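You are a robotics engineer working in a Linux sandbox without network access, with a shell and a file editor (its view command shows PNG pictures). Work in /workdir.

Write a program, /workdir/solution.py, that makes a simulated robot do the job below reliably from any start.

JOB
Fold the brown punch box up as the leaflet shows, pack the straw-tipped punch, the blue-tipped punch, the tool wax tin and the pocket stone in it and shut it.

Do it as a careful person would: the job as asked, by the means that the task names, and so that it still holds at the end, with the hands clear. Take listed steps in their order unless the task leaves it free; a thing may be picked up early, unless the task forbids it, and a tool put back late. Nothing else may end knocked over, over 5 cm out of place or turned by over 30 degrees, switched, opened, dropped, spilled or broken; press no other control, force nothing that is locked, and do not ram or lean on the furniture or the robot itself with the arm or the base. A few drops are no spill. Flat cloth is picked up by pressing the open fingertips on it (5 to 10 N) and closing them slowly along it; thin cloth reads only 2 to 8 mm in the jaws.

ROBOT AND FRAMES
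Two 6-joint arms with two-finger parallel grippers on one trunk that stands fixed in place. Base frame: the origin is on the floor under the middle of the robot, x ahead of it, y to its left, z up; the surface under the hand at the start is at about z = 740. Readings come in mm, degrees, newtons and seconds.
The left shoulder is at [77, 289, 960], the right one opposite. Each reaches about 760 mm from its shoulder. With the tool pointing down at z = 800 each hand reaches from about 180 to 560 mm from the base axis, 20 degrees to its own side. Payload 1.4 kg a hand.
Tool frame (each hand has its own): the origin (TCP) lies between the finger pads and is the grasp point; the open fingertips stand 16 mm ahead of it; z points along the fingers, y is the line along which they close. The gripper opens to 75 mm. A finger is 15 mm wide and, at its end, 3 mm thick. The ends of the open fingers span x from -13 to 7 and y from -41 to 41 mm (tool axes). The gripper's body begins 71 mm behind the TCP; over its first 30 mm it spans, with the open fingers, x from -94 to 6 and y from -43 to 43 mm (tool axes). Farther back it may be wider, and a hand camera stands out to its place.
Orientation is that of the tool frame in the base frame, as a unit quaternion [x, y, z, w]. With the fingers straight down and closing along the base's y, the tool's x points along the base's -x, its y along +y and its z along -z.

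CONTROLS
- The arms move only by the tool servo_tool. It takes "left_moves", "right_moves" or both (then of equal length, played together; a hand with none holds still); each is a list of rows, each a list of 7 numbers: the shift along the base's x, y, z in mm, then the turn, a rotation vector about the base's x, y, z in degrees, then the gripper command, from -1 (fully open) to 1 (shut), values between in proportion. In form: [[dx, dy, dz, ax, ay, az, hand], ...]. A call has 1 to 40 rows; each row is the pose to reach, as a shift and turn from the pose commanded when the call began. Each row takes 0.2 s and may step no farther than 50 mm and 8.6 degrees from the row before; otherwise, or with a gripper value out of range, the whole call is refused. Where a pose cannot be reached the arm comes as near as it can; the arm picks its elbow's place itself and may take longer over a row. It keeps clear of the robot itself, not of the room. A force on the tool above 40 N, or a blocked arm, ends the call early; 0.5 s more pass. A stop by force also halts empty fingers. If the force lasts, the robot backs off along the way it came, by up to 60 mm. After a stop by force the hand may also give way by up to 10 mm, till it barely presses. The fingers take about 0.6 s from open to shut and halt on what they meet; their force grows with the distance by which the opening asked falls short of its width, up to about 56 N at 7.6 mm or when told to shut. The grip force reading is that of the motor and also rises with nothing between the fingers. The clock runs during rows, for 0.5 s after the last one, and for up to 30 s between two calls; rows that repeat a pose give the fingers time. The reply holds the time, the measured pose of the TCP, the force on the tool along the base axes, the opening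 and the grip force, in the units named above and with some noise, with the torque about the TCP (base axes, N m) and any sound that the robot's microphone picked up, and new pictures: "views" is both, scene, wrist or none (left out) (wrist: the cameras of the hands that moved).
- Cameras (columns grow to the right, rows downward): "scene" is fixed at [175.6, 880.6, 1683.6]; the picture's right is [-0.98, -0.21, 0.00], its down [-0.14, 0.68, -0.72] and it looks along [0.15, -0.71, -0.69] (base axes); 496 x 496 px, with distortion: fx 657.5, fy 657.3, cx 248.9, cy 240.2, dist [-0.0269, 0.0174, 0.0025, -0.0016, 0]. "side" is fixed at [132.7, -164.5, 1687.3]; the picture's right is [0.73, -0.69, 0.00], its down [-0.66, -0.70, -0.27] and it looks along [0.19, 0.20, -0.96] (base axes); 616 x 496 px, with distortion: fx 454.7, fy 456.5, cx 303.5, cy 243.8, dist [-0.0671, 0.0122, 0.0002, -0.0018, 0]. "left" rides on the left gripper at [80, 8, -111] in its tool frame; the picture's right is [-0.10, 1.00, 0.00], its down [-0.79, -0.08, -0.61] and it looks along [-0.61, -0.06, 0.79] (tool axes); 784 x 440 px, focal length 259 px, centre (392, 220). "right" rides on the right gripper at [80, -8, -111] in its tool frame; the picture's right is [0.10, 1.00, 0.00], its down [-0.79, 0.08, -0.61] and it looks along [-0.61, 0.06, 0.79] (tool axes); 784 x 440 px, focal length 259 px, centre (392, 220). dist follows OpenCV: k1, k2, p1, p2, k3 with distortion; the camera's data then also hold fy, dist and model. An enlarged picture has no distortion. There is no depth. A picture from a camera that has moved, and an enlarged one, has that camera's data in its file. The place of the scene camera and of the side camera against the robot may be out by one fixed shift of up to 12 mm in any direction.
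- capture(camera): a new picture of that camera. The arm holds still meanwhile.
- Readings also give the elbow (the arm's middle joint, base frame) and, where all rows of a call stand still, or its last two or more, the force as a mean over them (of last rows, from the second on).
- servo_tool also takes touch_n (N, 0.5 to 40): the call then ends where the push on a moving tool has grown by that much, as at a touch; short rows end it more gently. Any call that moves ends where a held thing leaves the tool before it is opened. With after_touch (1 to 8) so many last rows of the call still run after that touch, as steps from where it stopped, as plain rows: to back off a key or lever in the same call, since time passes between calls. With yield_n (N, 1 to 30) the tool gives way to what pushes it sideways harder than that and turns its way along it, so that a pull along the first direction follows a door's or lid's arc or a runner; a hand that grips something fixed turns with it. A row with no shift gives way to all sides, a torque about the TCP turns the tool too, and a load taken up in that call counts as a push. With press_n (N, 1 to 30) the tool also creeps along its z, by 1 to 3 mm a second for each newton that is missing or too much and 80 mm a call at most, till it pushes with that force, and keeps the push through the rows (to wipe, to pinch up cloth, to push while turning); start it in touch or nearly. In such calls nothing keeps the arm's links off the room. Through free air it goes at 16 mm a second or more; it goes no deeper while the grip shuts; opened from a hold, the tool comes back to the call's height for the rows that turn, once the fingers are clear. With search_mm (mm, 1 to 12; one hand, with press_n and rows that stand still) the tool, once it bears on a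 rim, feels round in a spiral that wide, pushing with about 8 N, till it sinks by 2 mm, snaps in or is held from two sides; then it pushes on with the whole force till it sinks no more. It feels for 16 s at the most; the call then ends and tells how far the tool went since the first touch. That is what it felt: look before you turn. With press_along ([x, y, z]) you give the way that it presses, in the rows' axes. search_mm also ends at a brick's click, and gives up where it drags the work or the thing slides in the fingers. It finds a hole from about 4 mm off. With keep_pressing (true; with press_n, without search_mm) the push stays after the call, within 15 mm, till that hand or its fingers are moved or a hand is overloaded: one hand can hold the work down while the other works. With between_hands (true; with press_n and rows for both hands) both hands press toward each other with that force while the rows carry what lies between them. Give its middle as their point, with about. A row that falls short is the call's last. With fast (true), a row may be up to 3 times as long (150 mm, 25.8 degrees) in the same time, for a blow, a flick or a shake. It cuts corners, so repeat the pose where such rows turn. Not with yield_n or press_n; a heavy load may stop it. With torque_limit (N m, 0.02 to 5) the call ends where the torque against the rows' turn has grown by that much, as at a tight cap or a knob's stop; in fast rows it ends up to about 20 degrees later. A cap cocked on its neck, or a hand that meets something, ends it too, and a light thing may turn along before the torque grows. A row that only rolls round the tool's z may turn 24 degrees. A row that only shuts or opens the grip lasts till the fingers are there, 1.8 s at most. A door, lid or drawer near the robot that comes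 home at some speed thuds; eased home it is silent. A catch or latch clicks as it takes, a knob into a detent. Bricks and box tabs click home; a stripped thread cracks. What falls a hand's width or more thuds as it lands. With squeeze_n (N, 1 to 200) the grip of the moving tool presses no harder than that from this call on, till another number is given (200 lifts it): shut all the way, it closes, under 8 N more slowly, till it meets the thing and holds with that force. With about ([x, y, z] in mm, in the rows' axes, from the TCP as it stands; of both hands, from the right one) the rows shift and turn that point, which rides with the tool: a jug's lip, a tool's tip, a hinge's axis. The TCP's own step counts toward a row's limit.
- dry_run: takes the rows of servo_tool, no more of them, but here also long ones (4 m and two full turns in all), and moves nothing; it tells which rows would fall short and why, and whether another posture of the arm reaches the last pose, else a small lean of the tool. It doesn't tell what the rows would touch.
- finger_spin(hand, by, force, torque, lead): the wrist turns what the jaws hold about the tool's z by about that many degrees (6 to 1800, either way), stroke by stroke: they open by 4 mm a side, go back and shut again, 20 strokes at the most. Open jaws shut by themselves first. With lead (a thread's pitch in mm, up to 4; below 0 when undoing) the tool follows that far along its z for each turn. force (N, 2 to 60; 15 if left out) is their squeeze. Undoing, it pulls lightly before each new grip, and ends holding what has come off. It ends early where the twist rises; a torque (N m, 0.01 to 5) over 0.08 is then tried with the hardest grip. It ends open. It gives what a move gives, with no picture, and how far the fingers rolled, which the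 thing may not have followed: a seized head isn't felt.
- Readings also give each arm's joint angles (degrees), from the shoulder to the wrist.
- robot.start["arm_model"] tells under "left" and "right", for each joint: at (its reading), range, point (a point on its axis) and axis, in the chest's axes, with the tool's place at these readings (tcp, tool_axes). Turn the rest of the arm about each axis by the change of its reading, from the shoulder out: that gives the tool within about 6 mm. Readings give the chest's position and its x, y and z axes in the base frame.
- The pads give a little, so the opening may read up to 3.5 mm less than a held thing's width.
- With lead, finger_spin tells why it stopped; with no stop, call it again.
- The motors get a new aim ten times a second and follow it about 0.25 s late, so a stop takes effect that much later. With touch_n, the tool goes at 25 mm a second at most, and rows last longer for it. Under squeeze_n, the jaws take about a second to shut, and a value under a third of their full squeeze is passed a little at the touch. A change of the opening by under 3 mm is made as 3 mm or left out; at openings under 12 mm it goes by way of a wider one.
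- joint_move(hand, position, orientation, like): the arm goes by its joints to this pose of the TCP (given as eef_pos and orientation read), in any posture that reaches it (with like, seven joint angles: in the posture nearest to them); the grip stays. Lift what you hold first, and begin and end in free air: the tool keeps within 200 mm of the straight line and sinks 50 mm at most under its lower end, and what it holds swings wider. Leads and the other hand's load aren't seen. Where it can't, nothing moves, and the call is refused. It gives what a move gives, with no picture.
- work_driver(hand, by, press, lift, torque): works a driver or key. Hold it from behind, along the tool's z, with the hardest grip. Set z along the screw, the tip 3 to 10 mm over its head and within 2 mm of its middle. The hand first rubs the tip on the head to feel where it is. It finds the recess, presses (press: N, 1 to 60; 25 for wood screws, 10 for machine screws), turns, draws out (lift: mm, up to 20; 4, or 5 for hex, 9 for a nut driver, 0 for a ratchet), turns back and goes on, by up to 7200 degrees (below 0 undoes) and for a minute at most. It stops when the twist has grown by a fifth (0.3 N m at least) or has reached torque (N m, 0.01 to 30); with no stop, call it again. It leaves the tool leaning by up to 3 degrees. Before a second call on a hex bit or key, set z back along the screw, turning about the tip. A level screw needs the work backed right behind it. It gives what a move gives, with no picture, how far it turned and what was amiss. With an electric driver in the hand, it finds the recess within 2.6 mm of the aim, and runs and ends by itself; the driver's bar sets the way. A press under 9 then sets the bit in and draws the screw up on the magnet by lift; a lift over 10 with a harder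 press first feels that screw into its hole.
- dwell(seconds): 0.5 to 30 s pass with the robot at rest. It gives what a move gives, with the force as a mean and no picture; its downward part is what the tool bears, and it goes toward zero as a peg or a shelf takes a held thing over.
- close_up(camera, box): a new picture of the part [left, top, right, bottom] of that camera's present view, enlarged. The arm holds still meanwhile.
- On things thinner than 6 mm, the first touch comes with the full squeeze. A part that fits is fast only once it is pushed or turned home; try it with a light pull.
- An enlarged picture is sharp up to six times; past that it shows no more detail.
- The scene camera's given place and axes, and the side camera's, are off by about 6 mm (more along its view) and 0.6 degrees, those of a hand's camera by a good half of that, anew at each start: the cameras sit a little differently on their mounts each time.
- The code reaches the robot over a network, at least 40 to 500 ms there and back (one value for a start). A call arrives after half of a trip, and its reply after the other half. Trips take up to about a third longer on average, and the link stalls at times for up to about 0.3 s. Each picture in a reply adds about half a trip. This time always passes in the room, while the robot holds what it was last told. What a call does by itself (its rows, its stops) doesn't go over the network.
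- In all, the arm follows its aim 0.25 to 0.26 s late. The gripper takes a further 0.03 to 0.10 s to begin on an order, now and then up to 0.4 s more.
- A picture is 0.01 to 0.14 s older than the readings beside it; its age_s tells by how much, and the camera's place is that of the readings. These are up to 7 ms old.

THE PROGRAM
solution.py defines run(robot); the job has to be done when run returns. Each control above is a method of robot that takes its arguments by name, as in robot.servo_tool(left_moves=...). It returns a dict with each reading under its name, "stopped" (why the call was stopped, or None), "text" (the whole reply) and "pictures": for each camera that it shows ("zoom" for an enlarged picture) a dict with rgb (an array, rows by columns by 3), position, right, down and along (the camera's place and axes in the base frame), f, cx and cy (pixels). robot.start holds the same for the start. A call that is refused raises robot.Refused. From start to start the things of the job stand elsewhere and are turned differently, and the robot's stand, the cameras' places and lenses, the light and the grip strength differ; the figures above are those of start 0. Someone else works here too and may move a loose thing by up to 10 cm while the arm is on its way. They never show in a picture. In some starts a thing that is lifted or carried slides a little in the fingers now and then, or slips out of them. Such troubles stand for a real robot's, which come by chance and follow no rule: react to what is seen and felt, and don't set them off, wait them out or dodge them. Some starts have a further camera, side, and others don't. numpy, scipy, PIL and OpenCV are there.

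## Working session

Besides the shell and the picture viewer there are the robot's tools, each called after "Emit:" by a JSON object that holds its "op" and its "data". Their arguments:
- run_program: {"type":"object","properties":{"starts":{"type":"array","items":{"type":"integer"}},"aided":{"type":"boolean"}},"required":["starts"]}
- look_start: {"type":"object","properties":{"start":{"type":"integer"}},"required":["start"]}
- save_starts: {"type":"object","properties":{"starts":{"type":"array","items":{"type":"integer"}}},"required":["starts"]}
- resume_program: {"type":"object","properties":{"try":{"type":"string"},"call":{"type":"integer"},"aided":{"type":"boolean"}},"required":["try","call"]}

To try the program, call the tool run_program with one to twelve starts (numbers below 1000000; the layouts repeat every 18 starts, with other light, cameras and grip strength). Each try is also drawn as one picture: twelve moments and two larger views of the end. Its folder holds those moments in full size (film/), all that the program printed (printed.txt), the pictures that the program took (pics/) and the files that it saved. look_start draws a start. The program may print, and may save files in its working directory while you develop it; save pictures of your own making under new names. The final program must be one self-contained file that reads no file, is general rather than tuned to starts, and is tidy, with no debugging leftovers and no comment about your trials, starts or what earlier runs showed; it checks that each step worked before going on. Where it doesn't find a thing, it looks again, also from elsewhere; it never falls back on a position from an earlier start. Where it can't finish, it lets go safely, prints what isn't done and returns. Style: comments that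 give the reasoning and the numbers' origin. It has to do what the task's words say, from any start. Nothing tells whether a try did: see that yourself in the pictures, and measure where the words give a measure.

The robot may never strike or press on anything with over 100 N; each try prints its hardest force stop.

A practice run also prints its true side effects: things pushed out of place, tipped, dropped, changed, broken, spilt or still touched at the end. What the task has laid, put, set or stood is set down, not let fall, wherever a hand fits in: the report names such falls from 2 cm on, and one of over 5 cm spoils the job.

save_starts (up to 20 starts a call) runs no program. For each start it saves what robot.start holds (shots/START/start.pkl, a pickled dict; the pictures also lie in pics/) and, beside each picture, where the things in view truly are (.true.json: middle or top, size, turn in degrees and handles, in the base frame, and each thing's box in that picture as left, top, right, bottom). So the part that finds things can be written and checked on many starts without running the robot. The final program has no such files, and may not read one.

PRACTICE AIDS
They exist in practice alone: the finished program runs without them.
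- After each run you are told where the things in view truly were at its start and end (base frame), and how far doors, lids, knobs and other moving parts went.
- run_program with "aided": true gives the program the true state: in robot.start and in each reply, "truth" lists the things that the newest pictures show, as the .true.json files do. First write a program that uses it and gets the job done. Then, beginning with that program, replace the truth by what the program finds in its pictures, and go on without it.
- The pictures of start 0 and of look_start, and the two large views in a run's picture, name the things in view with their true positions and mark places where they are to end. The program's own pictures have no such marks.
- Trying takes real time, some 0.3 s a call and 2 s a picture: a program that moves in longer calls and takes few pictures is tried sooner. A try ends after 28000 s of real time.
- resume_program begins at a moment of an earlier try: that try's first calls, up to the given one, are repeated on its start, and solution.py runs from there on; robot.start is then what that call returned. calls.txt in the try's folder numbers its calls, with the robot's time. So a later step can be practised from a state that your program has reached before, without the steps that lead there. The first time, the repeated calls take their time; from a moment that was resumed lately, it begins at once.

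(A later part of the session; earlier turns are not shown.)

```bash
cd /workdir; cat src/g_bench.py src/j_job.py
```

```text
from f_things import *
# ----------------------------------------------------------------------------------------------
# The bench: looking, and the holds that every fold needs.
# ----------------------------------------------------------------------------------------------
# Places of the box (x, y, yaw). Each is where the hands can lean as that step needs without
# meeting the robot's chest (x under 170) or the leaflet (x over 600).
FOR_SIDES = (330, 0, 0)
FOR_FRONT = (385, -50, 90)
TRAY_ROUTE = [FOR_SIDES, (330, -40, 20), (355, -50, 50), FOR_FRONT]
FOR_BACK = (385, -110, 90)
FOR_WING = {"left": (458, -108, 102), "right": (420, -60, 114)}
FOR_FLAP = (400, -125, 105)
FOR_PACKING = (380, -50, 30)

# Calibration poses of the left hand (x, y, z, yaw, lean), mirrored for the right. They spread
# over the work area and work every joint. The right hand goes through them in another order.
CALIBRATION_POSES = [(330, 130, 110, 0, 0), (420, 20, 90, 0, 35), (340, 220, 70, 0, 50), (400, 30, 110, -70, 15),
                     (360, 230, 110, 55, 10), (330, -10, 120, -30, 10), (450, 230, 80, -20, 10),
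                     (380, 130, 70, 0, 52), (300, 140, 70, -50, 25), (450, -30, 80, -40, 30), (400, 250, 130, 0, 30)]
RIGHT_ORDER = [0, 2, 1, 4, 3, 6, 5, 7, 8, 10, 9]
# From where each hand looks when the usual view does not do: shifts in x, outward and up.
OUTLOOKS = [(0, 0, 0), (70, 60, 30), (-50, 100, 60), (110, -40, 30)]


class Unfinished(Exception):
    """A step has failed for good."""


class Bench:
    def __init__(self, robot):
        self.rig = Rig(robot)
        self.arms = self.rig.arms
        self.things = things_to_pack()
        self.box = Box(vec(400, 0))
        self.unsure = {}
        self.held = set()
        self.off_table = None
        self.squared = False

    def angle(self, name):
        return self.box.angles[name]

    @property
    def locked(self):
        """Each of the two tabs clicks as it takes."""
        return self.rig.clicks >= 2

    @property
    def clearance(self):
        return max(70, max(outline[:, 2].max() for outline in self.box.outlines()) + 35)

    def over(self, hand, tip, axes, opening=0):
        self.rig.travel({hand: Aim(tip, axes, opening)}, self.clearance)

    def watch_aim(self, hand, outlook=OUTLOOKS[0]):
        """Beside and above the box. The hand camera sees from 90 mm behind the tips to 130 ahead."""
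        x, outward, up = outlook
        middle = self.box.spot(25, 0)
        tip = vec(np.clip(middle[0] + x, 330, 470), np.clip(middle[1], -70, 70), max(120, self.clearance) + up)
        return Aim(tip + OWN_SIDE[hand] * (150 + outward), attitude(), FULL_OPENING)

    def stand_by(self, hand, outward=90):
        self.rig.travel({hand: self.watch_aim(hand, (0, outward, 0))}, self.clearance)

    def outlooks(self):
        """Pairs of hand pictures, each from a new place."""
        for outlook in OUTLOOKS:
            self.rig.travel({hand: self.watch_aim(hand, outlook) for hand in HANDS}, self.clearance)
            yield [self.rig.view(hand) for hand in HANDS]

    def measure(self, views, reach=0):
        """Updates the box from these pictures; false if they do not show it near where it was."""
        if self.locked:
            self.box = self.box.bent(LOCKED)
            self.unsure = {name: span for name, span in self.unsure.items() if name not in LOCKED}
        box = locate_box(views, self.box, self.unsure, reach)
        count, share = agreement(views, box)
        if count < 35 * len(views) or share < 0.5:
            return False
        self.box, self.unsure = box, {}
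        return True

    def look(self):
        for views in self.outlooks():
            if self.measure(views) or self.measure(views, 130):
                return
        raise Unfinished("the box cannot be made out")

    def glance(self, hand):
        """The last look before a touch: someone may have moved the box while the hand was on its way."""
        before = self.box
        if not self.measure([self.rig.view(hand)]) or abs(wrap(self.box.place - before.place)).max() > 6:
            self.box = before
            raise Trouble("the box is not where it was")

    def expect(self, name, angle, low, high):
        """Notes that a crease is about to be worked: where it should come to rest, and where it might."""
        self.box = self.box.bent({name: angle})
        self.unsure[name] = (low, high)

    def persist(self, what, act, done, tries=4):
        """Does a step until a look shows it done."""
        for attempt in range(tries):
            if done():
                return
            try:
                act(attempt)
            except Trouble as trouble:
                print(f"{what}: {trouble}; trying again")
                self.free_hands()
            self.look()
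        if not done():
            raise Unfinished(what)

    def free_hands(self):
        """Takes off all force, lets go and draws each hand back the way its fingers point."""
        for hand in sorted(HANDS, key=lambda h: -self.arms[h].tip[2]):
            arm = self.arms[hand]
            for _ in range(2):
                try:
                    self.rig.go(hand, Aim(*arm.pose, force=ZERO), pace=15)
                    if hand in self.held:
                        self.rig.jaws(hand, min(FULL_OPENING, arm.opening + 20))
                        self.held.remove(hand)
                    tip, R = arm.pose
                    if tip[2] < self.clearance:
                        self.rig.go(hand, Aim(tip - 50 * R[:, 2] + 10 * UP), pace=15)
                    break
                except Trouble:
                    continue

    # ------------------------------------------------------------------------------------------
    # Calibration
    def find_blank(self):
        """The flat blank, anywhere on the table, in whichever camera shows it best."""
        pictures = self.rig.robot.start["pictures"]
        views, outlooks = [self.rig.view(name, picture) for name, picture in pictures.items()], self.outlooks()
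        while views:
            found = []
            for view in views:
                box = search_box(view, Box(vec(400, 0)), NAMES, 200, 10, np.arange(0, 360, 6))
                box = search_box(view, box, NAMES, 12, 4, np.arange(-6, 7, 2))
                box = fit_box([view], box, (5, 2), (20, 8), {})[0]
                count, share = agreement([view], box)
                found.append((share * (count > 60), box))
            share, box = max(found, key=lambda pair: pair[0])
            if share > 0.7:
                return box
            views = next(outlooks, None)
        raise Unfinished("the flat box cannot be found")

    def calibrate(self):
        for attempt in range(3):
            self.box = self.find_blank()
            shift, sightings = (at_height(self.box.centre, 0) - vec(380, 0)) / 2, []
            for numbers in zip(range(len(RIGHT_ORDER)), RIGHT_ORDER):
                goals = {}
                for hand, number in zip(HANDS, numbers):
                    (x, y, z, yaw, lean), side = CALIBRATION_POSES[number], OWN_SIDE[hand]
                    tip = np.maximum(vec(x, y * side[1], z) + shift, vec(310, -np.inf))
                    goals[hand] = [Aim(tip, attitude(yaw * side[1], lean, side), FULL_OPENING)]
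                try:
                    self.rig.move(goals, hold=2)
                except Trouble:
                    continue
                for hand in HANDS:
                    sightings.append(Sighting(self.arms[hand], self.rig.view(hand)))
                    known = sum(s.good and s.arm.hand == hand for s in sightings)
                    sightings[-1].measure(self.box, 72 if known < 2 else 18)
                self.box = fit_arms(self.arms, sightings, self.box)[0]
            for sighting in sightings:
                sighting.measure(self.box, 0)
            self.box, agreeing = fit_arms(self.arms, sightings, self.box)
            for arm in self.arms.values():
                arm.anchor()
            # A blank that was moved meanwhile leaves many pictures in disagreement.
            if all(sum(s.arm.hand == hand for s in agreeing) >= 8 - attempt for hand in HANDS):
                return [s.view for s in agreeing]
        raise Unfinished("the hands cannot be calibrated on the flat box")

    # ------------------------------------------------------------------------------------------
    # Holds
    def pin(self, hand, u, v, lean, force, pitch=0):
        """Holds the card down with the shut fingertips. The wrist leans to the hand's own side,
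        and by `pitch` toward the robot, which lifts the gripper's rail over upright walls."""
        self.over(hand, self.box.spot(u, v, 62), turn(-Y * pitch) @ facing(OWN_SIDE[hand], lean))
        self.glance(hand)
        self.rig.go(hand, Aim(self.box.spot(u, v, 12)), Aim(self.box.spot(u, v, 2.5)), Aim(force=-force * UP), pace=12)

    def unpin(self, hand):
        """A loaded wrist gives; leaning on as the load comes off keeps the tips from dragging."""
        tip, R = self.arms[hand].pose
        leaned = turn(unit(np.cross(R[:, 2], UP)) * 7) @ R
        self.rig.go(hand, Aim(tip, leaned, force=-6 * UP), Aim(tip + 3 * UP, force=ZERO), Aim(tip - 85 * R[:, 2]), pace=15)

    def pinch(self, hand, place, axes, opening=36, squeeze=40):
        """Takes an upright wall between the fingers. `place` gives the point from the latest box."""
        self.over(hand, place() - 55 * axes[:, 2], axes, opening)
        self.glance(hand)
        self.rig.go(hand, Aim(place()), pace=12)
        self.held.add(hand)
        if not 0.3 < self.rig.jaws(hand, 0, squeeze) < 14:
            raise Trouble("the fingers did not close on the card")

    def let_go(self, hand, opening=28):
        arm = self.arms[hand]
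        self.rig.go(hand, Aim(force=ZERO))
        self.rig.jaws(hand, opening)
        self.held.discard(hand)
        self.rig.go(hand, Aim(arm.aim.tip - 65 * arm.aim.axes[:, 2]), pace=20)

    def slide(self, hand, *places):
        """Slides the box that the hand holds over the table through these places."""
        arm, start = self.arms[hand], self.box
        path, last = [Aim(force=ZERO)], start.place
        for place in places:
            change = np.r_[place[:2] - last[:2], wrap(place[2] - last[2])]
            for x, y, yaw in np.linspace(last, last + change, int(abs(change[2]) / 12) + 2)[1:]:
                R = turn(UP * (yaw - start.yaw))
                path.append(Aim(vec(x, y, CARD / 2) + R @ (arm.aim.tip - start.centre), R @ arm.aim.axes))
            last = last + change
        self.box = start.placed(*last)
        self.rig.go(hand, *path, pace=14, hold=2)

    def is_at(self, place):
        return (abs(wrap(self.box.place - place)) < (12, 12, 4)).all()


from i_fold import *
# ----------------------------------------------------------------------------------------------
# Packing and shutting.
# ----------------------------------------------------------------------------------------------
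class Job(Folder):
    def in_box(self, thing):
        u, v, _ = ((thing.footprint() - self.box.centre) @ turn(UP * self.box.yaw)).T
        return -62 < u.min() and u.max() < 68 and abs(v).max() < 80

    def pack_thing(self, thing, attempt):
        self.move_box(FOR_PACKING)
        self.find(thing)
        if self.in_box(thing):
            thing.packed = True
            return
        u, v, _ = (thing.centre - self.box.centre) @ turn(UP * self.box.yaw)
        hand = "left" if v > 0 else "right"
        self.stand_by(OTHER[hand])
        # Round the raised lid, and up only just before the wall.
        middle, via = self.box.spot(0, 0), [self.box.spot(60, np.sign(v) * 210)] * int(u > 60)
        outside = at_height([thing.centre, *via][-1], 0) - middle
        via.append(middle + unit(outside) * min(165, np.linalg.norm(outside)))
        self.carry(thing, hand, [(self.box.spot(*thing.berth, CARD), self.box.yaw + 90)], via, WALL)
        thing.packed = self.sight(thing, [self.rig.view(hand)], CARD) and self.in_box(thing)

    def pack(self):
        for thing in self.things:
            self.persist(f"packing the {thing.name}", partial(self.pack_thing, thing), lambda: thing.packed, 6)

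    def shut_lid(self, attempt):
        """The left finger brings the lid over; the right one bends the flap back until its edge
        clears the front wall, and the lid goes down with flap and wings inside."""
        self.move_box(FOR_FRONT)
        rig, box, rear = self.rig, self.box, self.box.rear

        def on_lid(wall, lid, u, lean, force, forward=0, gap=3.5):
            bent = box.bent({"back wall": wall, "lid": lid})
            return Aim(bent.point("lid", u, 0, -gap), facing(rear, lean), 0, force * bent.inward("lid") - forward * rear)

        def on_flap(lid, flap, force, gap=3.5):
            bent = box.bent({"back wall": 90, "lid": lid, "flap": flap})
            return Aim(bent.point("flap", 257, 0, -gap), facing(-rear, np.interp(flap, [56, 104], [40, 55])), 0,
                       force * bent.inward("flap"))

        wall, lid, flap = (self.angle(name) for name in ("back wall", "lid", "flap"))
        self.over("right", box.spot(-72, 0, 12), facing(-rear, 55))
        self.over("left", on_lid(wall, lid, 235, 62, 0, gap=75).tip + 30 * rear, facing(rear, 62))
        rig.go("left", on_lid(wall, lid, 215, 62, 0, gap=25), pace=15)
        self.expect("back wall", 88, 20, 95)
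        self.expect("lid", 90, 0, 100)
        self.expect("flap", 85, 30, 100)
        rig.go("left", on_lid(wall, lid, 215, 62, 0), on_lid(60, 13, 205, 58, 1.2), on_lid(80, 25, 190, 52, 1.8),
               on_lid(88, 40, 180, 48, 2.5), on_lid(90, 52, 175, 42, 3), on_lid(90, 62, 175, 38, 3.3), pace=8, hold=3)
        ready = on_flap(59, flap, 0, gap=20)
        rig.go("right", Aim(box.spot(-110, 0, 60)), Aim(ready.tip - 30 * rear, ready.axes), ready, pace=15)
        rig.settle("right")
        rig.go("right", on_flap(59, flap, 1), pace=5)
        for flap, lid, push, press in ((70, 61, 3, 3), (85, 62, 4, 3), (100, 63, 5, 3), (115, 64, 5.5, 3),
                                       (116, 70, 5.5, 3.5), (112, 77, 5.5, 4), (105, 80, 5, 5)):
            # The left finger takes up the right one's push, which would open the back wall.
            tuck = on_flap(lid, flap, push)
            rig.move({"right": [tuck], "left": [on_lid(90, lid, 175, 38, press, max(0, tuck.force @ rear - 2))]}, pace=5)
        rig.move({"right": [Aim(box.spot(-54, 0, 49), force=2 * rear)], "left": [on_lid(90, 85, 175, 38, 7, 1)]}, pace=5, hold=2)
        tip = self.arms["right"].tip
        rig.move({"right": [Aim(tip - 3 * rear, force=ZERO), Aim(tip - 30 * rear + 12 * UP)],
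                  "left": [on_lid(90, 80, 175, 38, 6, 2)]}, pace=6, hold=2)
        rig.go("left", on_lid(90, 90, 175, 35, 5, 2), pace=5, hold=3)
        rig.go("left", Aim(force=ZERO), Aim(self.arms["left"].aim.tip + 60 * UP + 30 * rear), pace=8)

    def is_shut(self):
        return self.angle("back wall") > 80 and self.angle("back wall") + self.angle("lid") > 168

    def do(self):
        self.survey(self.calibrate())
        self.clear_bench()
        self.look()
        self.fold()
        self.pack()
        self.persist("shutting the lid", self.shut_lid, self.is_shut)


def run(robot):
    job = Job(robot)
    try:
        job.do()
        print("The box is folded, packed and shut.")
    except (Unfinished, Trouble) as failure:
        job.free_hands()
        print(f"Not done: {failure}.")
```

```bash
cd /workdir; cat src/i_fold.py
```

```text
from h_carry import *
# ----------------------------------------------------------------------------------------------
# Folding. A crease is elastic for 15 degrees, and past that keeps about 0.6 of its bend, so a
# panel that is to stand square by itself is bent to about 160 degrees.
# ----------------------------------------------------------------------------------------------
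# Where the front's creases spring back to if the tabs have not taken.
FRONT = {"front wall": 52, "wall top": 56, "inner wall": 57}


class Folder(Carrier):
    def hold_front(self):
        self.pinch("right", lambda: self.box.spot(-60.6, 0, 20), attitude(self.box.yaw - 90), 34)

    def hold_side(self):
        axes = attitude(self.box.yaw, 90 - self.angle("right side"), self.box.crease("right side")[1])
        self.pinch("right", lambda: self.box.point("right side", 0, -100), axes, squeeze=25)

    def move_box(self, place):
        """Slides the box to a place, by whatever it offers to hold at this stage."""
        def shift(attempt):
            if self.angle("right side") < 20:
                return self.drag()
            self.stand_by("left")
            if self.locked:
                self.hold_front()
            else:
                self.hold_side()
            self.slide("right", *[stop for stop in TRAY_ROUTE if self.box.yaw + 10 < stop[2] < place[2] - 10 and not self.locked], place)
            self.let_go("right")

        # A half raised side offers no hold, so that side is finished where the box lies.
        if not 20 <= self.angle("right side") < 70:
            self.persist("moving the box", shift, lambda: self.is_at(place), tries=10)

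    def pry(self, hand, name):
        """A flat panel leaves no gap for a finger. One fingertip pushes 12 N against its cut edge
        and lifts it by friction past the elastic range, which leaves it some 6 mm off the table."""
        arm, holder, length, push, lift = self.arms[hand], self.arms[OTHER[hand]], 44.5, 12, 5.5
        crease, out = self.box.crease(name)
        self.over(hand, at_height(crease + out * (length + 12), 30), facing(out))
        self.glance(hand)
        crease, hold = at_height(self.box.crease(name)[0], 0), holder.aim.force
        self.rig.move({hand: [Aim(crease + out * (length + 10) + UP), Aim(crease + out * (length + 10), force=-2 * UP),
                              Aim(crease + out * (length + 3)), Aim(force=-2 * UP - push * out)],
                       holder.hand: [Aim(), Aim(), Aim(), Aim(force=hold + 0.6 * push * out)]}, pace=8)
        start = arm.tip

        def aim(angle, force):
            return Aim(crease + 3 * out + length * arc(out, angle), force=force * arc(out, angle + 90) - push * arc(out, angle))

        self.expect(name, 9, 0, 30)
        self.rig.go(hand, aim(0, 0), aim(4, 0.5 * lift), aim(10, 0.9 * lift), pace=2)
        last = None
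        for _ in range(14):
            reach, height = length - (start - arm.tip) @ out, arm.tip[2] - start[2] - 1
            angle = heading((reach, height))
            if angle > 26 or np.hypot(reach, height) < length - 15:
                break
            # The lift is trimmed so that the edge rises 3 degrees a step.
            lift += 0 if last is None else np.clip(0.22 * (3 - angle + last), -0.5, 0.6)
            last = angle
            self.rig.go(hand, aim(angle + 4, lift), pace=1.5)
        self.rig.call("dwell", seconds=2)
        self.rig.move({hand: [Aim(at_height(crease + out * (length + 20), arm.tip[2] + 3), force=ZERO)],
                       holder.hand: [Aim(force=hold)]}, pace=12)

    def scoop(self, hand, name, radius, lift):
        """With the fingertip under a panel's edge, raises the panel to 38 degrees."""
        crease, out = self.box.crease(name)
        self.rig.go(hand, *[Aim(at_height(crease, 0) + radius * arc(out, angle),
                                force=share * lift * arc(out, angle + 90) - inward * arc(out, angle))
                            for angle, inward, share in ((12, 2.5, 0.7), (25, 2, 1), (38, 1, 1))], pace=max(4, radius / 10))

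    def raise_side(self, side, attempt):
        """The box's left side is on the robot's left here, so the hand of that name works it."""
        name, hand, holder = side + " side", side, OTHER[side]
        arm, radius, top = self.arms[hand], 35, 159 + 3 * attempt
        self.move_box(FOR_SIDES)
        self.pin(holder, 0, -12 * OWN_SIDE[side][1], 35, 18)
        if self.angle(name) < 5:
            self.pry(hand, name)
        crease, out = self.box.crease(name)

        def aim(angle, gap, force):
            lean = np.interp(angle, [40, 90, 150], [52, 35, 15])
            return Aim(crease + radius * arc(out, angle) + gap * arc(out, angle - 90), facing(out, lean),
                       force=force * arc(out, angle + 90))

        foot, first = at_height(crease, 2.5), max(55, self.angle(name))
        self.rig.travel({hand: Aim(foot + 66 * out + 22 * UP, facing(out, 52), 0)}, 30 if self.unsure else self.clearance)
        if self.angle(name) < 35:
            self.rig.go(hand, Aim(foot + 56 * out), Aim(foot + 36.5 * out, force=-1.5 * out), pace=6)
            self.scoop(hand, name, 36.5, 5)
            self.expect(name, 42, 0, 60)
            self.glance(hand)
            if self.angle(name) < 20:
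                raise Trouble("the finger did not get under the side")
        self.expect(name, 94, 10, 115)
        # Past the upright the ears catch on the flat walls and are bent backward.
        for end in ("front", "back"):
            self.expect(f"{side} {end} ear", -39, -65, 5)
        force = 4.5
        for angle in [*np.arange(first, top, 15), *[top] * 6]:
            gap = np.interp(angle, [100, 150], [4, 1.5])
            self.rig.go(hand, aim(angle, gap, force), pace=6)
            reached = wrap(heading(((arm.tip - crease) @ out, (arm.tip - crease)[2])) - 90) + 90 + np.degrees(gap / radius)
            if reached > top - 1.5:
                break
            force = np.clip(force + 0.3 * radius * np.radians(angle - reached), 2.7, 16)
        self.rig.call("dwell", seconds=3)
        self.rig.go(hand, *[aim(angle, 4, 0) for angle in np.arange(top - 5, 55, -12)], pace=10)
        self.rig.go(hand, Aim(at_height(crease + 50 * out, 90)))
        self.unpin(holder)

    def along_panel(self, hand, place, direction, middle=0):
        """The hand's yaw that lays the fingers' flat on an upright panel that points that way.
        Of the two that do, it is the one nearest the wrist's middle after turning by `middle`."""
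        azimuth = self.arms[hand].azimuth(place)
        return azimuth + wrap(direction + middle - azimuth, 180) - middle, azimuth

    def push_ear(self, hand, name, top, force):
        """A fingertip on the ear's outside leads it round the corner."""
        out = self.box.crease(PANELS[name][0])[1]
        along = self.box.rear * PANELS[name][2][0]
        sense = np.sign(np.cross(along, -out)[2])
        # The hand starts leaning off the box; on the far side less outward, to stay within reach.
        toward = unit(along + out * (0.62 if out[0] > 0 else 1))

        def aim(angle, gap, push=0, up=0):
            corner = self.box.spot(PANELS[name][1][0], np.sign(PANELS[name][1][1]) * 76.5)
            yaw, azimuth = self.along_panel(hand, corner, heading(along), sense * 90)
            normal = arc(along, angle + 90, -out)
            tip = corner + 37 * arc(along, angle, -out) - gap * normal + (np.interp(angle, [30, 70], [14, 27]) + up) * UP
            yaw = np.clip(yaw + sense * angle, azimuth - 98, azimuth + 98)
            return Aim(tip, attitude(yaw, np.interp(angle, [60, 110], [22, 3]), toward), 0, push * normal)

        first = self.angle(name) - 10
        self.rig.travel({hand: aim(first, 16, up=50)}, self.clearance)
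        self.glance(hand)
        self.rig.go(hand, aim(first, 16), pace=15)
        self.expect(name, 0.58 * top, 0, 115)
        self.rig.go(hand, *[aim(angle, 4, force) for angle in np.linspace(first, top, 16)], pace=8)
        self.rig.call("dwell", seconds=2)
        self.rig.go(hand, *[aim(angle, 8) for angle in np.linspace(top, 70, 6)], aim(70, 8, up=60), pace=10)

    def fold_ears(self, end, attempt):
        """One hand folds the two ears of an end while the other holds the far end down."""
        hand, u, top, force = ("left", -80, 160, 2.0) if end == "back" else ("right", 80, 145, 1.6)
        self.move_box(FOR_FRONT)
        self.pin(OTHER[hand], u, 0, 25, 14)
        for name in self.open_ears(end):
            self.push_ear(hand, name, top + 5 * attempt, force + 0.4 * attempt)
        self.unpin(OTHER[hand])

    def open_ears(self, end):
        """The front wall pushes its ears home as it rises; the back ones must leave room for the wings."""
        return [name for name in (f"right {end} ear", f"left {end} ear") if self.angle(name) < (83 if end == "back" else 70)]

    def sides_square(self):
        return self.squared and min(self.angle("left side"), self.angle("right side")) > 84

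    def square_sides(self, attempt):
        """Folding the ears eases the sides outward, which lifts the ears into the wall top's way."""
        self.move_box(FOR_FRONT)
        self.pin("left", 8, 0, 28, 16, 14)
        for name in ("left side", "right side"):
            crease, out = self.box.crease(name)
            place = crease - 20 * self.box.rear
            # The finger's straight edge or its flat meets the card; the camera keeps off the left wrist.
            axes = attitude(0 if out[0] > 0 else -53, 15, unit(0.7 * out - self.box.rear))
            self.over("right", at_height(place + 32 * out, 30), axes)
            self.expect(name, 90, 70, 105)
            self.rig.go("right", Aim(at_height(place + 6 * out, 30)), Aim(force=-(3.3 + attempt) * out), pace=6, hold=3)
            self.rig.go("right", Aim(at_height(place + 25 * out, 30), force=ZERO), Aim(at_height(place + 25 * out, 80)), pace=15)
        self.squared = True
        self.unpin("left")

    def get_under_front(self):
        """The left hand tips the box up by its near side, so the right finger can slip under."""
        rear, lean = self.box.rear, 52
        self.over("right", self.box.spot(-185, 0, 25), facing(-rear, lean))
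        out = self.box.crease("left side")[1]
        axes = attitude(wrap(self.box.yaw, 360) - 180, 90 - self.angle("left side"), out)
        self.pinch("left", lambda: self.box.point("left side", -10, 100), axes, squeeze=40)
        grip, pivot, tilt = self.arms["left"].aim, self.box.spot(264, 0), turn(np.cross(UP, rear) * 4)
        self.rig.go("left", Aim(pivot + tilt @ (grip.tip - pivot), tilt @ grip.axes), pace=8, hold=2)
        self.rig.go("right", Aim(self.box.spot(-172, 0, 5)), Aim(self.box.spot(-146, 0, 5)), pace=8)
        self.rig.go("left", Aim(grip.tip + 3 * UP, grip.axes), pace=8)
        self.let_go("left")

    def roll_front(self):
        """One finger raises the front wall by the inner wall's outside and leads that over the top,
        while the other finger comes down behind."""
        out = -self.box.rear

        def lead(wall, top, inner, lean, opening, force, gap=3, inward=0):
            box = self.box.bent({"front wall": wall, "wall top": top, "inner wall": inner})
            tip = box.point("inner wall", -145, 0, -gap) + arc(out, -lean) * (opening / 2 + 1.5 * (opening > 0))
            return Aim(tip, facing(out, lean), opening, force * box.inward("inner wall") - inward * out)

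        if self.angle("front wall") < 20:
            self.get_under_front()
            self.expect("front wall", 5, 0, 30)
            self.pin("left", 12, 0, 32, 16, 14)
            self.scoop("right", "front wall", 82, 2.6)
        else:
            self.pin("left", 12, 0, 32, 16, 14)
            start = lead(*(self.angle(name) for name in FRONT), 48, 0, 0, gap=25)
            self.over("right", start.tip, start.axes)
        for name, angle in FRONT.items():
            self.expect(name, angle, 0, angle + 10)
        self.rig.go("right", lead(45, 6, 6, 48, 0, 2.6), lead(55, 6, 6, 42, 21, 2.6), lead(65, 6, 6, 38, 42, 2.6),
                    lead(90, 6, 6, 35, 42, 3), pace=6)
        self.rig.go("right", lead(90, 25, 12, 32, 42, 4), lead(90, 50, 12, 28, 42, 4, inward=1),
                    lead(90, 78, 12, 22, 42, 4, gap=2, inward=2), pace=6, hold=3)

    def lock_front(self, attempt):
        """Leaflet steps 4 and 5. With a finger on each side of the rolled wall, the jaws close it."""
        self.move_box(FOR_FRONT)
        rig, out = self.rig, -self.box.rear

        def astride(u, height, lean, opening, down, inward):
            tip = self.box.spot(u, 0, height) - arc(out, -lean) * opening / 2
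            return Aim(tip, facing(out, lean), opening, -down * UP - inward * out)

        if self.angle("wall top") + self.angle("inner wall") < 60:
            self.roll_front()
        else:
            # An earlier attempt has sprung half open again; the outer finger pushes it upright.
            self.pin("left", 12, 0, 32, 16, 14)
            start = astride(-105, 30, 35, 42, 0, 0)
            self.over("right", start.tip + 20 * UP, start.axes, 42)
            rig.go("right", start, astride(-87, 30, 35, 42, 0, 1), astride(-76, 34, 28, 42, 1, 4), astride(-65.5, 36, 20, 42, 3, 5), pace=5)
        for height, lean, opening, down in ((32, 12, 39, 7), (28, 4, 36, 9), (24, 0, 36, 9)):
            rig.go("right", astride(-65.5, height, lean, opening, down, 3), pace=4, hold=3)
        rig.jaws("right", 36)
        self.held.add("right")
        rig.go("right", Aim(self.box.spot(-53.5, 0, 18), opening=24, force=-2 * UP - 2 * out),
               Aim(self.box.spot(-60.6, 0, 18), opening=0, force=-2 * UP), pace=3, hold=5)
        if not 5 < self.arms["right"].opening < 18:
            raise Trouble("the jaws did not close the doubled wall")
        self.click_tabs()
        self.unpin("left")

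    def click_tabs(self):
        """The full squeeze has brought the tabs over their slots. The jaws now ease off and stroke
        down the doubled wall: the table bears the outer wall, so friction drags the inner one home."""
        rig, arm = self.rig, self.arms["right"]
        for squeeze in (12, 8, 16, 11):
            rig.jaws("right", 0, squeeze, rows=8)
            rig.go("right", Aim(force=-14 * UP), Aim(self.box.spot(-60.6, 0, 12), force=-(squeeze + 10) * UP), pace=1, hold=5)
            rig.go("right", Aim(arm.tip, force=ZERO), hold=2)
            if self.locked:
                break
            rig.jaws("right", 22)
            rig.go("right", Aim(self.box.spot(-60.6, 0, 18)), pace=5, hold=2)
            rig.jaws("right", 0, rows=6)
        self.let_go("right")

    def raise_back(self, attempt):
        """The right hand tips the box so that the left finger can slip under the lid. The finger
        then walks in toward the back wall as both rise."""
        rig = self.rig
        self.hold_front()
        self.slide("right", FOR_BACK)
        rig.go("right", Aim(force=-12 * UP))
        rear, grip = self.box.rear, self.arms["right"].aim
        self.over("left", self.box.spot(290, 0, 35), facing(rear, 55))
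        self.glance("left")

        def aim(wall, lid, u, force, gap=3.5, lean=55):
            box, name = self.box.bent({"back wall": wall, "lid": lid}), "lid" if u > 109 else "back wall"
            return Aim(box.point(name, u, 0, -gap), facing(rear, lean), 0, force * box.inward(name))

        self.expect("back wall", 42, 0, 70)
        self.expect("lid", 7, 0, 30)
        pivot, tilt = self.box.spot(-65, 0), turn(np.cross(rear, UP) * 11)
        rig.go("right", Aim(force=ZERO), Aim(pivot + tilt @ (grip.tip - pivot) + 12 * UP, tilt @ grip.axes), pace=10, hold=3)
        rig.go("left", Aim(self.box.spot(279, 0, 8)), Aim(self.box.spot(242, 0, 8)), aim(10, 2, 243, 0), pace=10)
        rig.go("right", Aim(grip.tip, grip.axes), Aim(force=-12 * UP), pace=10)
        rig.go("left", aim(25, 6, 240, 0.8), aim(40, 12, 235, 1), aim(55, 22, 220, 1.3), aim(70, 22, 180, 2),
               aim(80, 20, 140, 3), aim(88, 16, 112, 5), aim(90, 16, 100, 7.5), pace=11, hold=4)
        rig.go("left", aim(90, 16, 100, 0, 20, 60), aim(90, 0, 105, 0, 130, 62), pace=12)
        rig.go("left", Aim(self.arms["left"].aim.tip + 30 * rear + 150 * UP, facing(rear, 30)))
        self.let_go("right")

    def fold_wing(self, side, attempt):
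        """The left hand takes the wing from the lid's end and rolls it over its crease."""
        name, sign, top = side + " wing", OWN_SIDE[side][1], 168 + 3 * attempt
        self.hold_front()
        self.slide("right", FOR_WING[side])
        self.rig.go("right", Aim(force=-12 * UP))

        def aim(angle, back=0):
            # The fingers slant 18 degrees off the crease, which keeps the gripper clear of the lid.
            box = self.box.bent({name: angle})
            R = box.frame(name)[0]
            along, outward = R[:, 0], R[:, 1] * sign
            x, z = arc(-outward, 18, along), -arc(along, 18, outward)
            return Aim(box.point(name, 192, sign * 99) - back * z, np.c_[x, np.cross(z, x), z])

        first = self.angle(name)
        self.pinch("left", lambda: aim(first).tip, aim(first).axes, 40, 200)
        self.expect(name, 86, 0, 110)
        self.rig.go("left", *map(aim, np.linspace(first, top, 19)), pace=8, hold=4)
        self.rig.go("left", *map(aim, np.linspace(top, 92, 7)), pace=8, hold=2)
        self.let_go("left", 22)
        self.let_go("right")

    def fold_flap(self, attempt):
        """The right hand takes the flap from above and turns it over toward the box."""
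        self.move_box(FOR_FLAP)
        self.stand_by("left", 180)
        rear, slope = self.box.rear, self.angle("back wall") + self.angle("lid")

        def aim(angle):
            return Aim(self.box.crease("flap")[0] + 13 * arc(rear, angle), facing(rear, 90 - angle))

        self.pinch("right", lambda: self.box.point("flap", 241, 0) + 6 * rear, facing(rear, -3), 50, 30)
        self.expect("back wall", 35, 20, 60)
        self.expect("flap", 56, 0, 90)
        top = slope + 108 + 8 * attempt
        self.rig.go("right", *map(aim, np.linspace(93, top, 9)), pace=8, hold=4)
        self.rig.go("right", *map(aim, np.linspace(top, slope + 60, 5)), pace=8)
        self.let_go("right", 30)

    def fold(self):
        for side in ("right", "left"):
            self.persist(f"raising the {side} side", partial(self.raise_side, side), lambda: self.angle(side + " side") > 85, 6)
        for end in ("back", "front"):
            self.persist(f"folding the {end} ears", partial(self.fold_ears, end), lambda: not self.open_ears(end))
        self.persist("squaring the sides", self.square_sides, self.sides_square)
        self.persist("locking the front wall", self.lock_front, lambda: self.locked)
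        self.persist("raising the back wall", self.raise_back, lambda: self.angle("back wall") > 30)
        for side in HANDS:
            self.persist(f"folding the {side} wing", partial(self.fold_wing, side), lambda: self.angle(side + " wing") > 78)
        self.persist("folding the flap", self.fold_flap, lambda: self.angle("flap") > 45)
```

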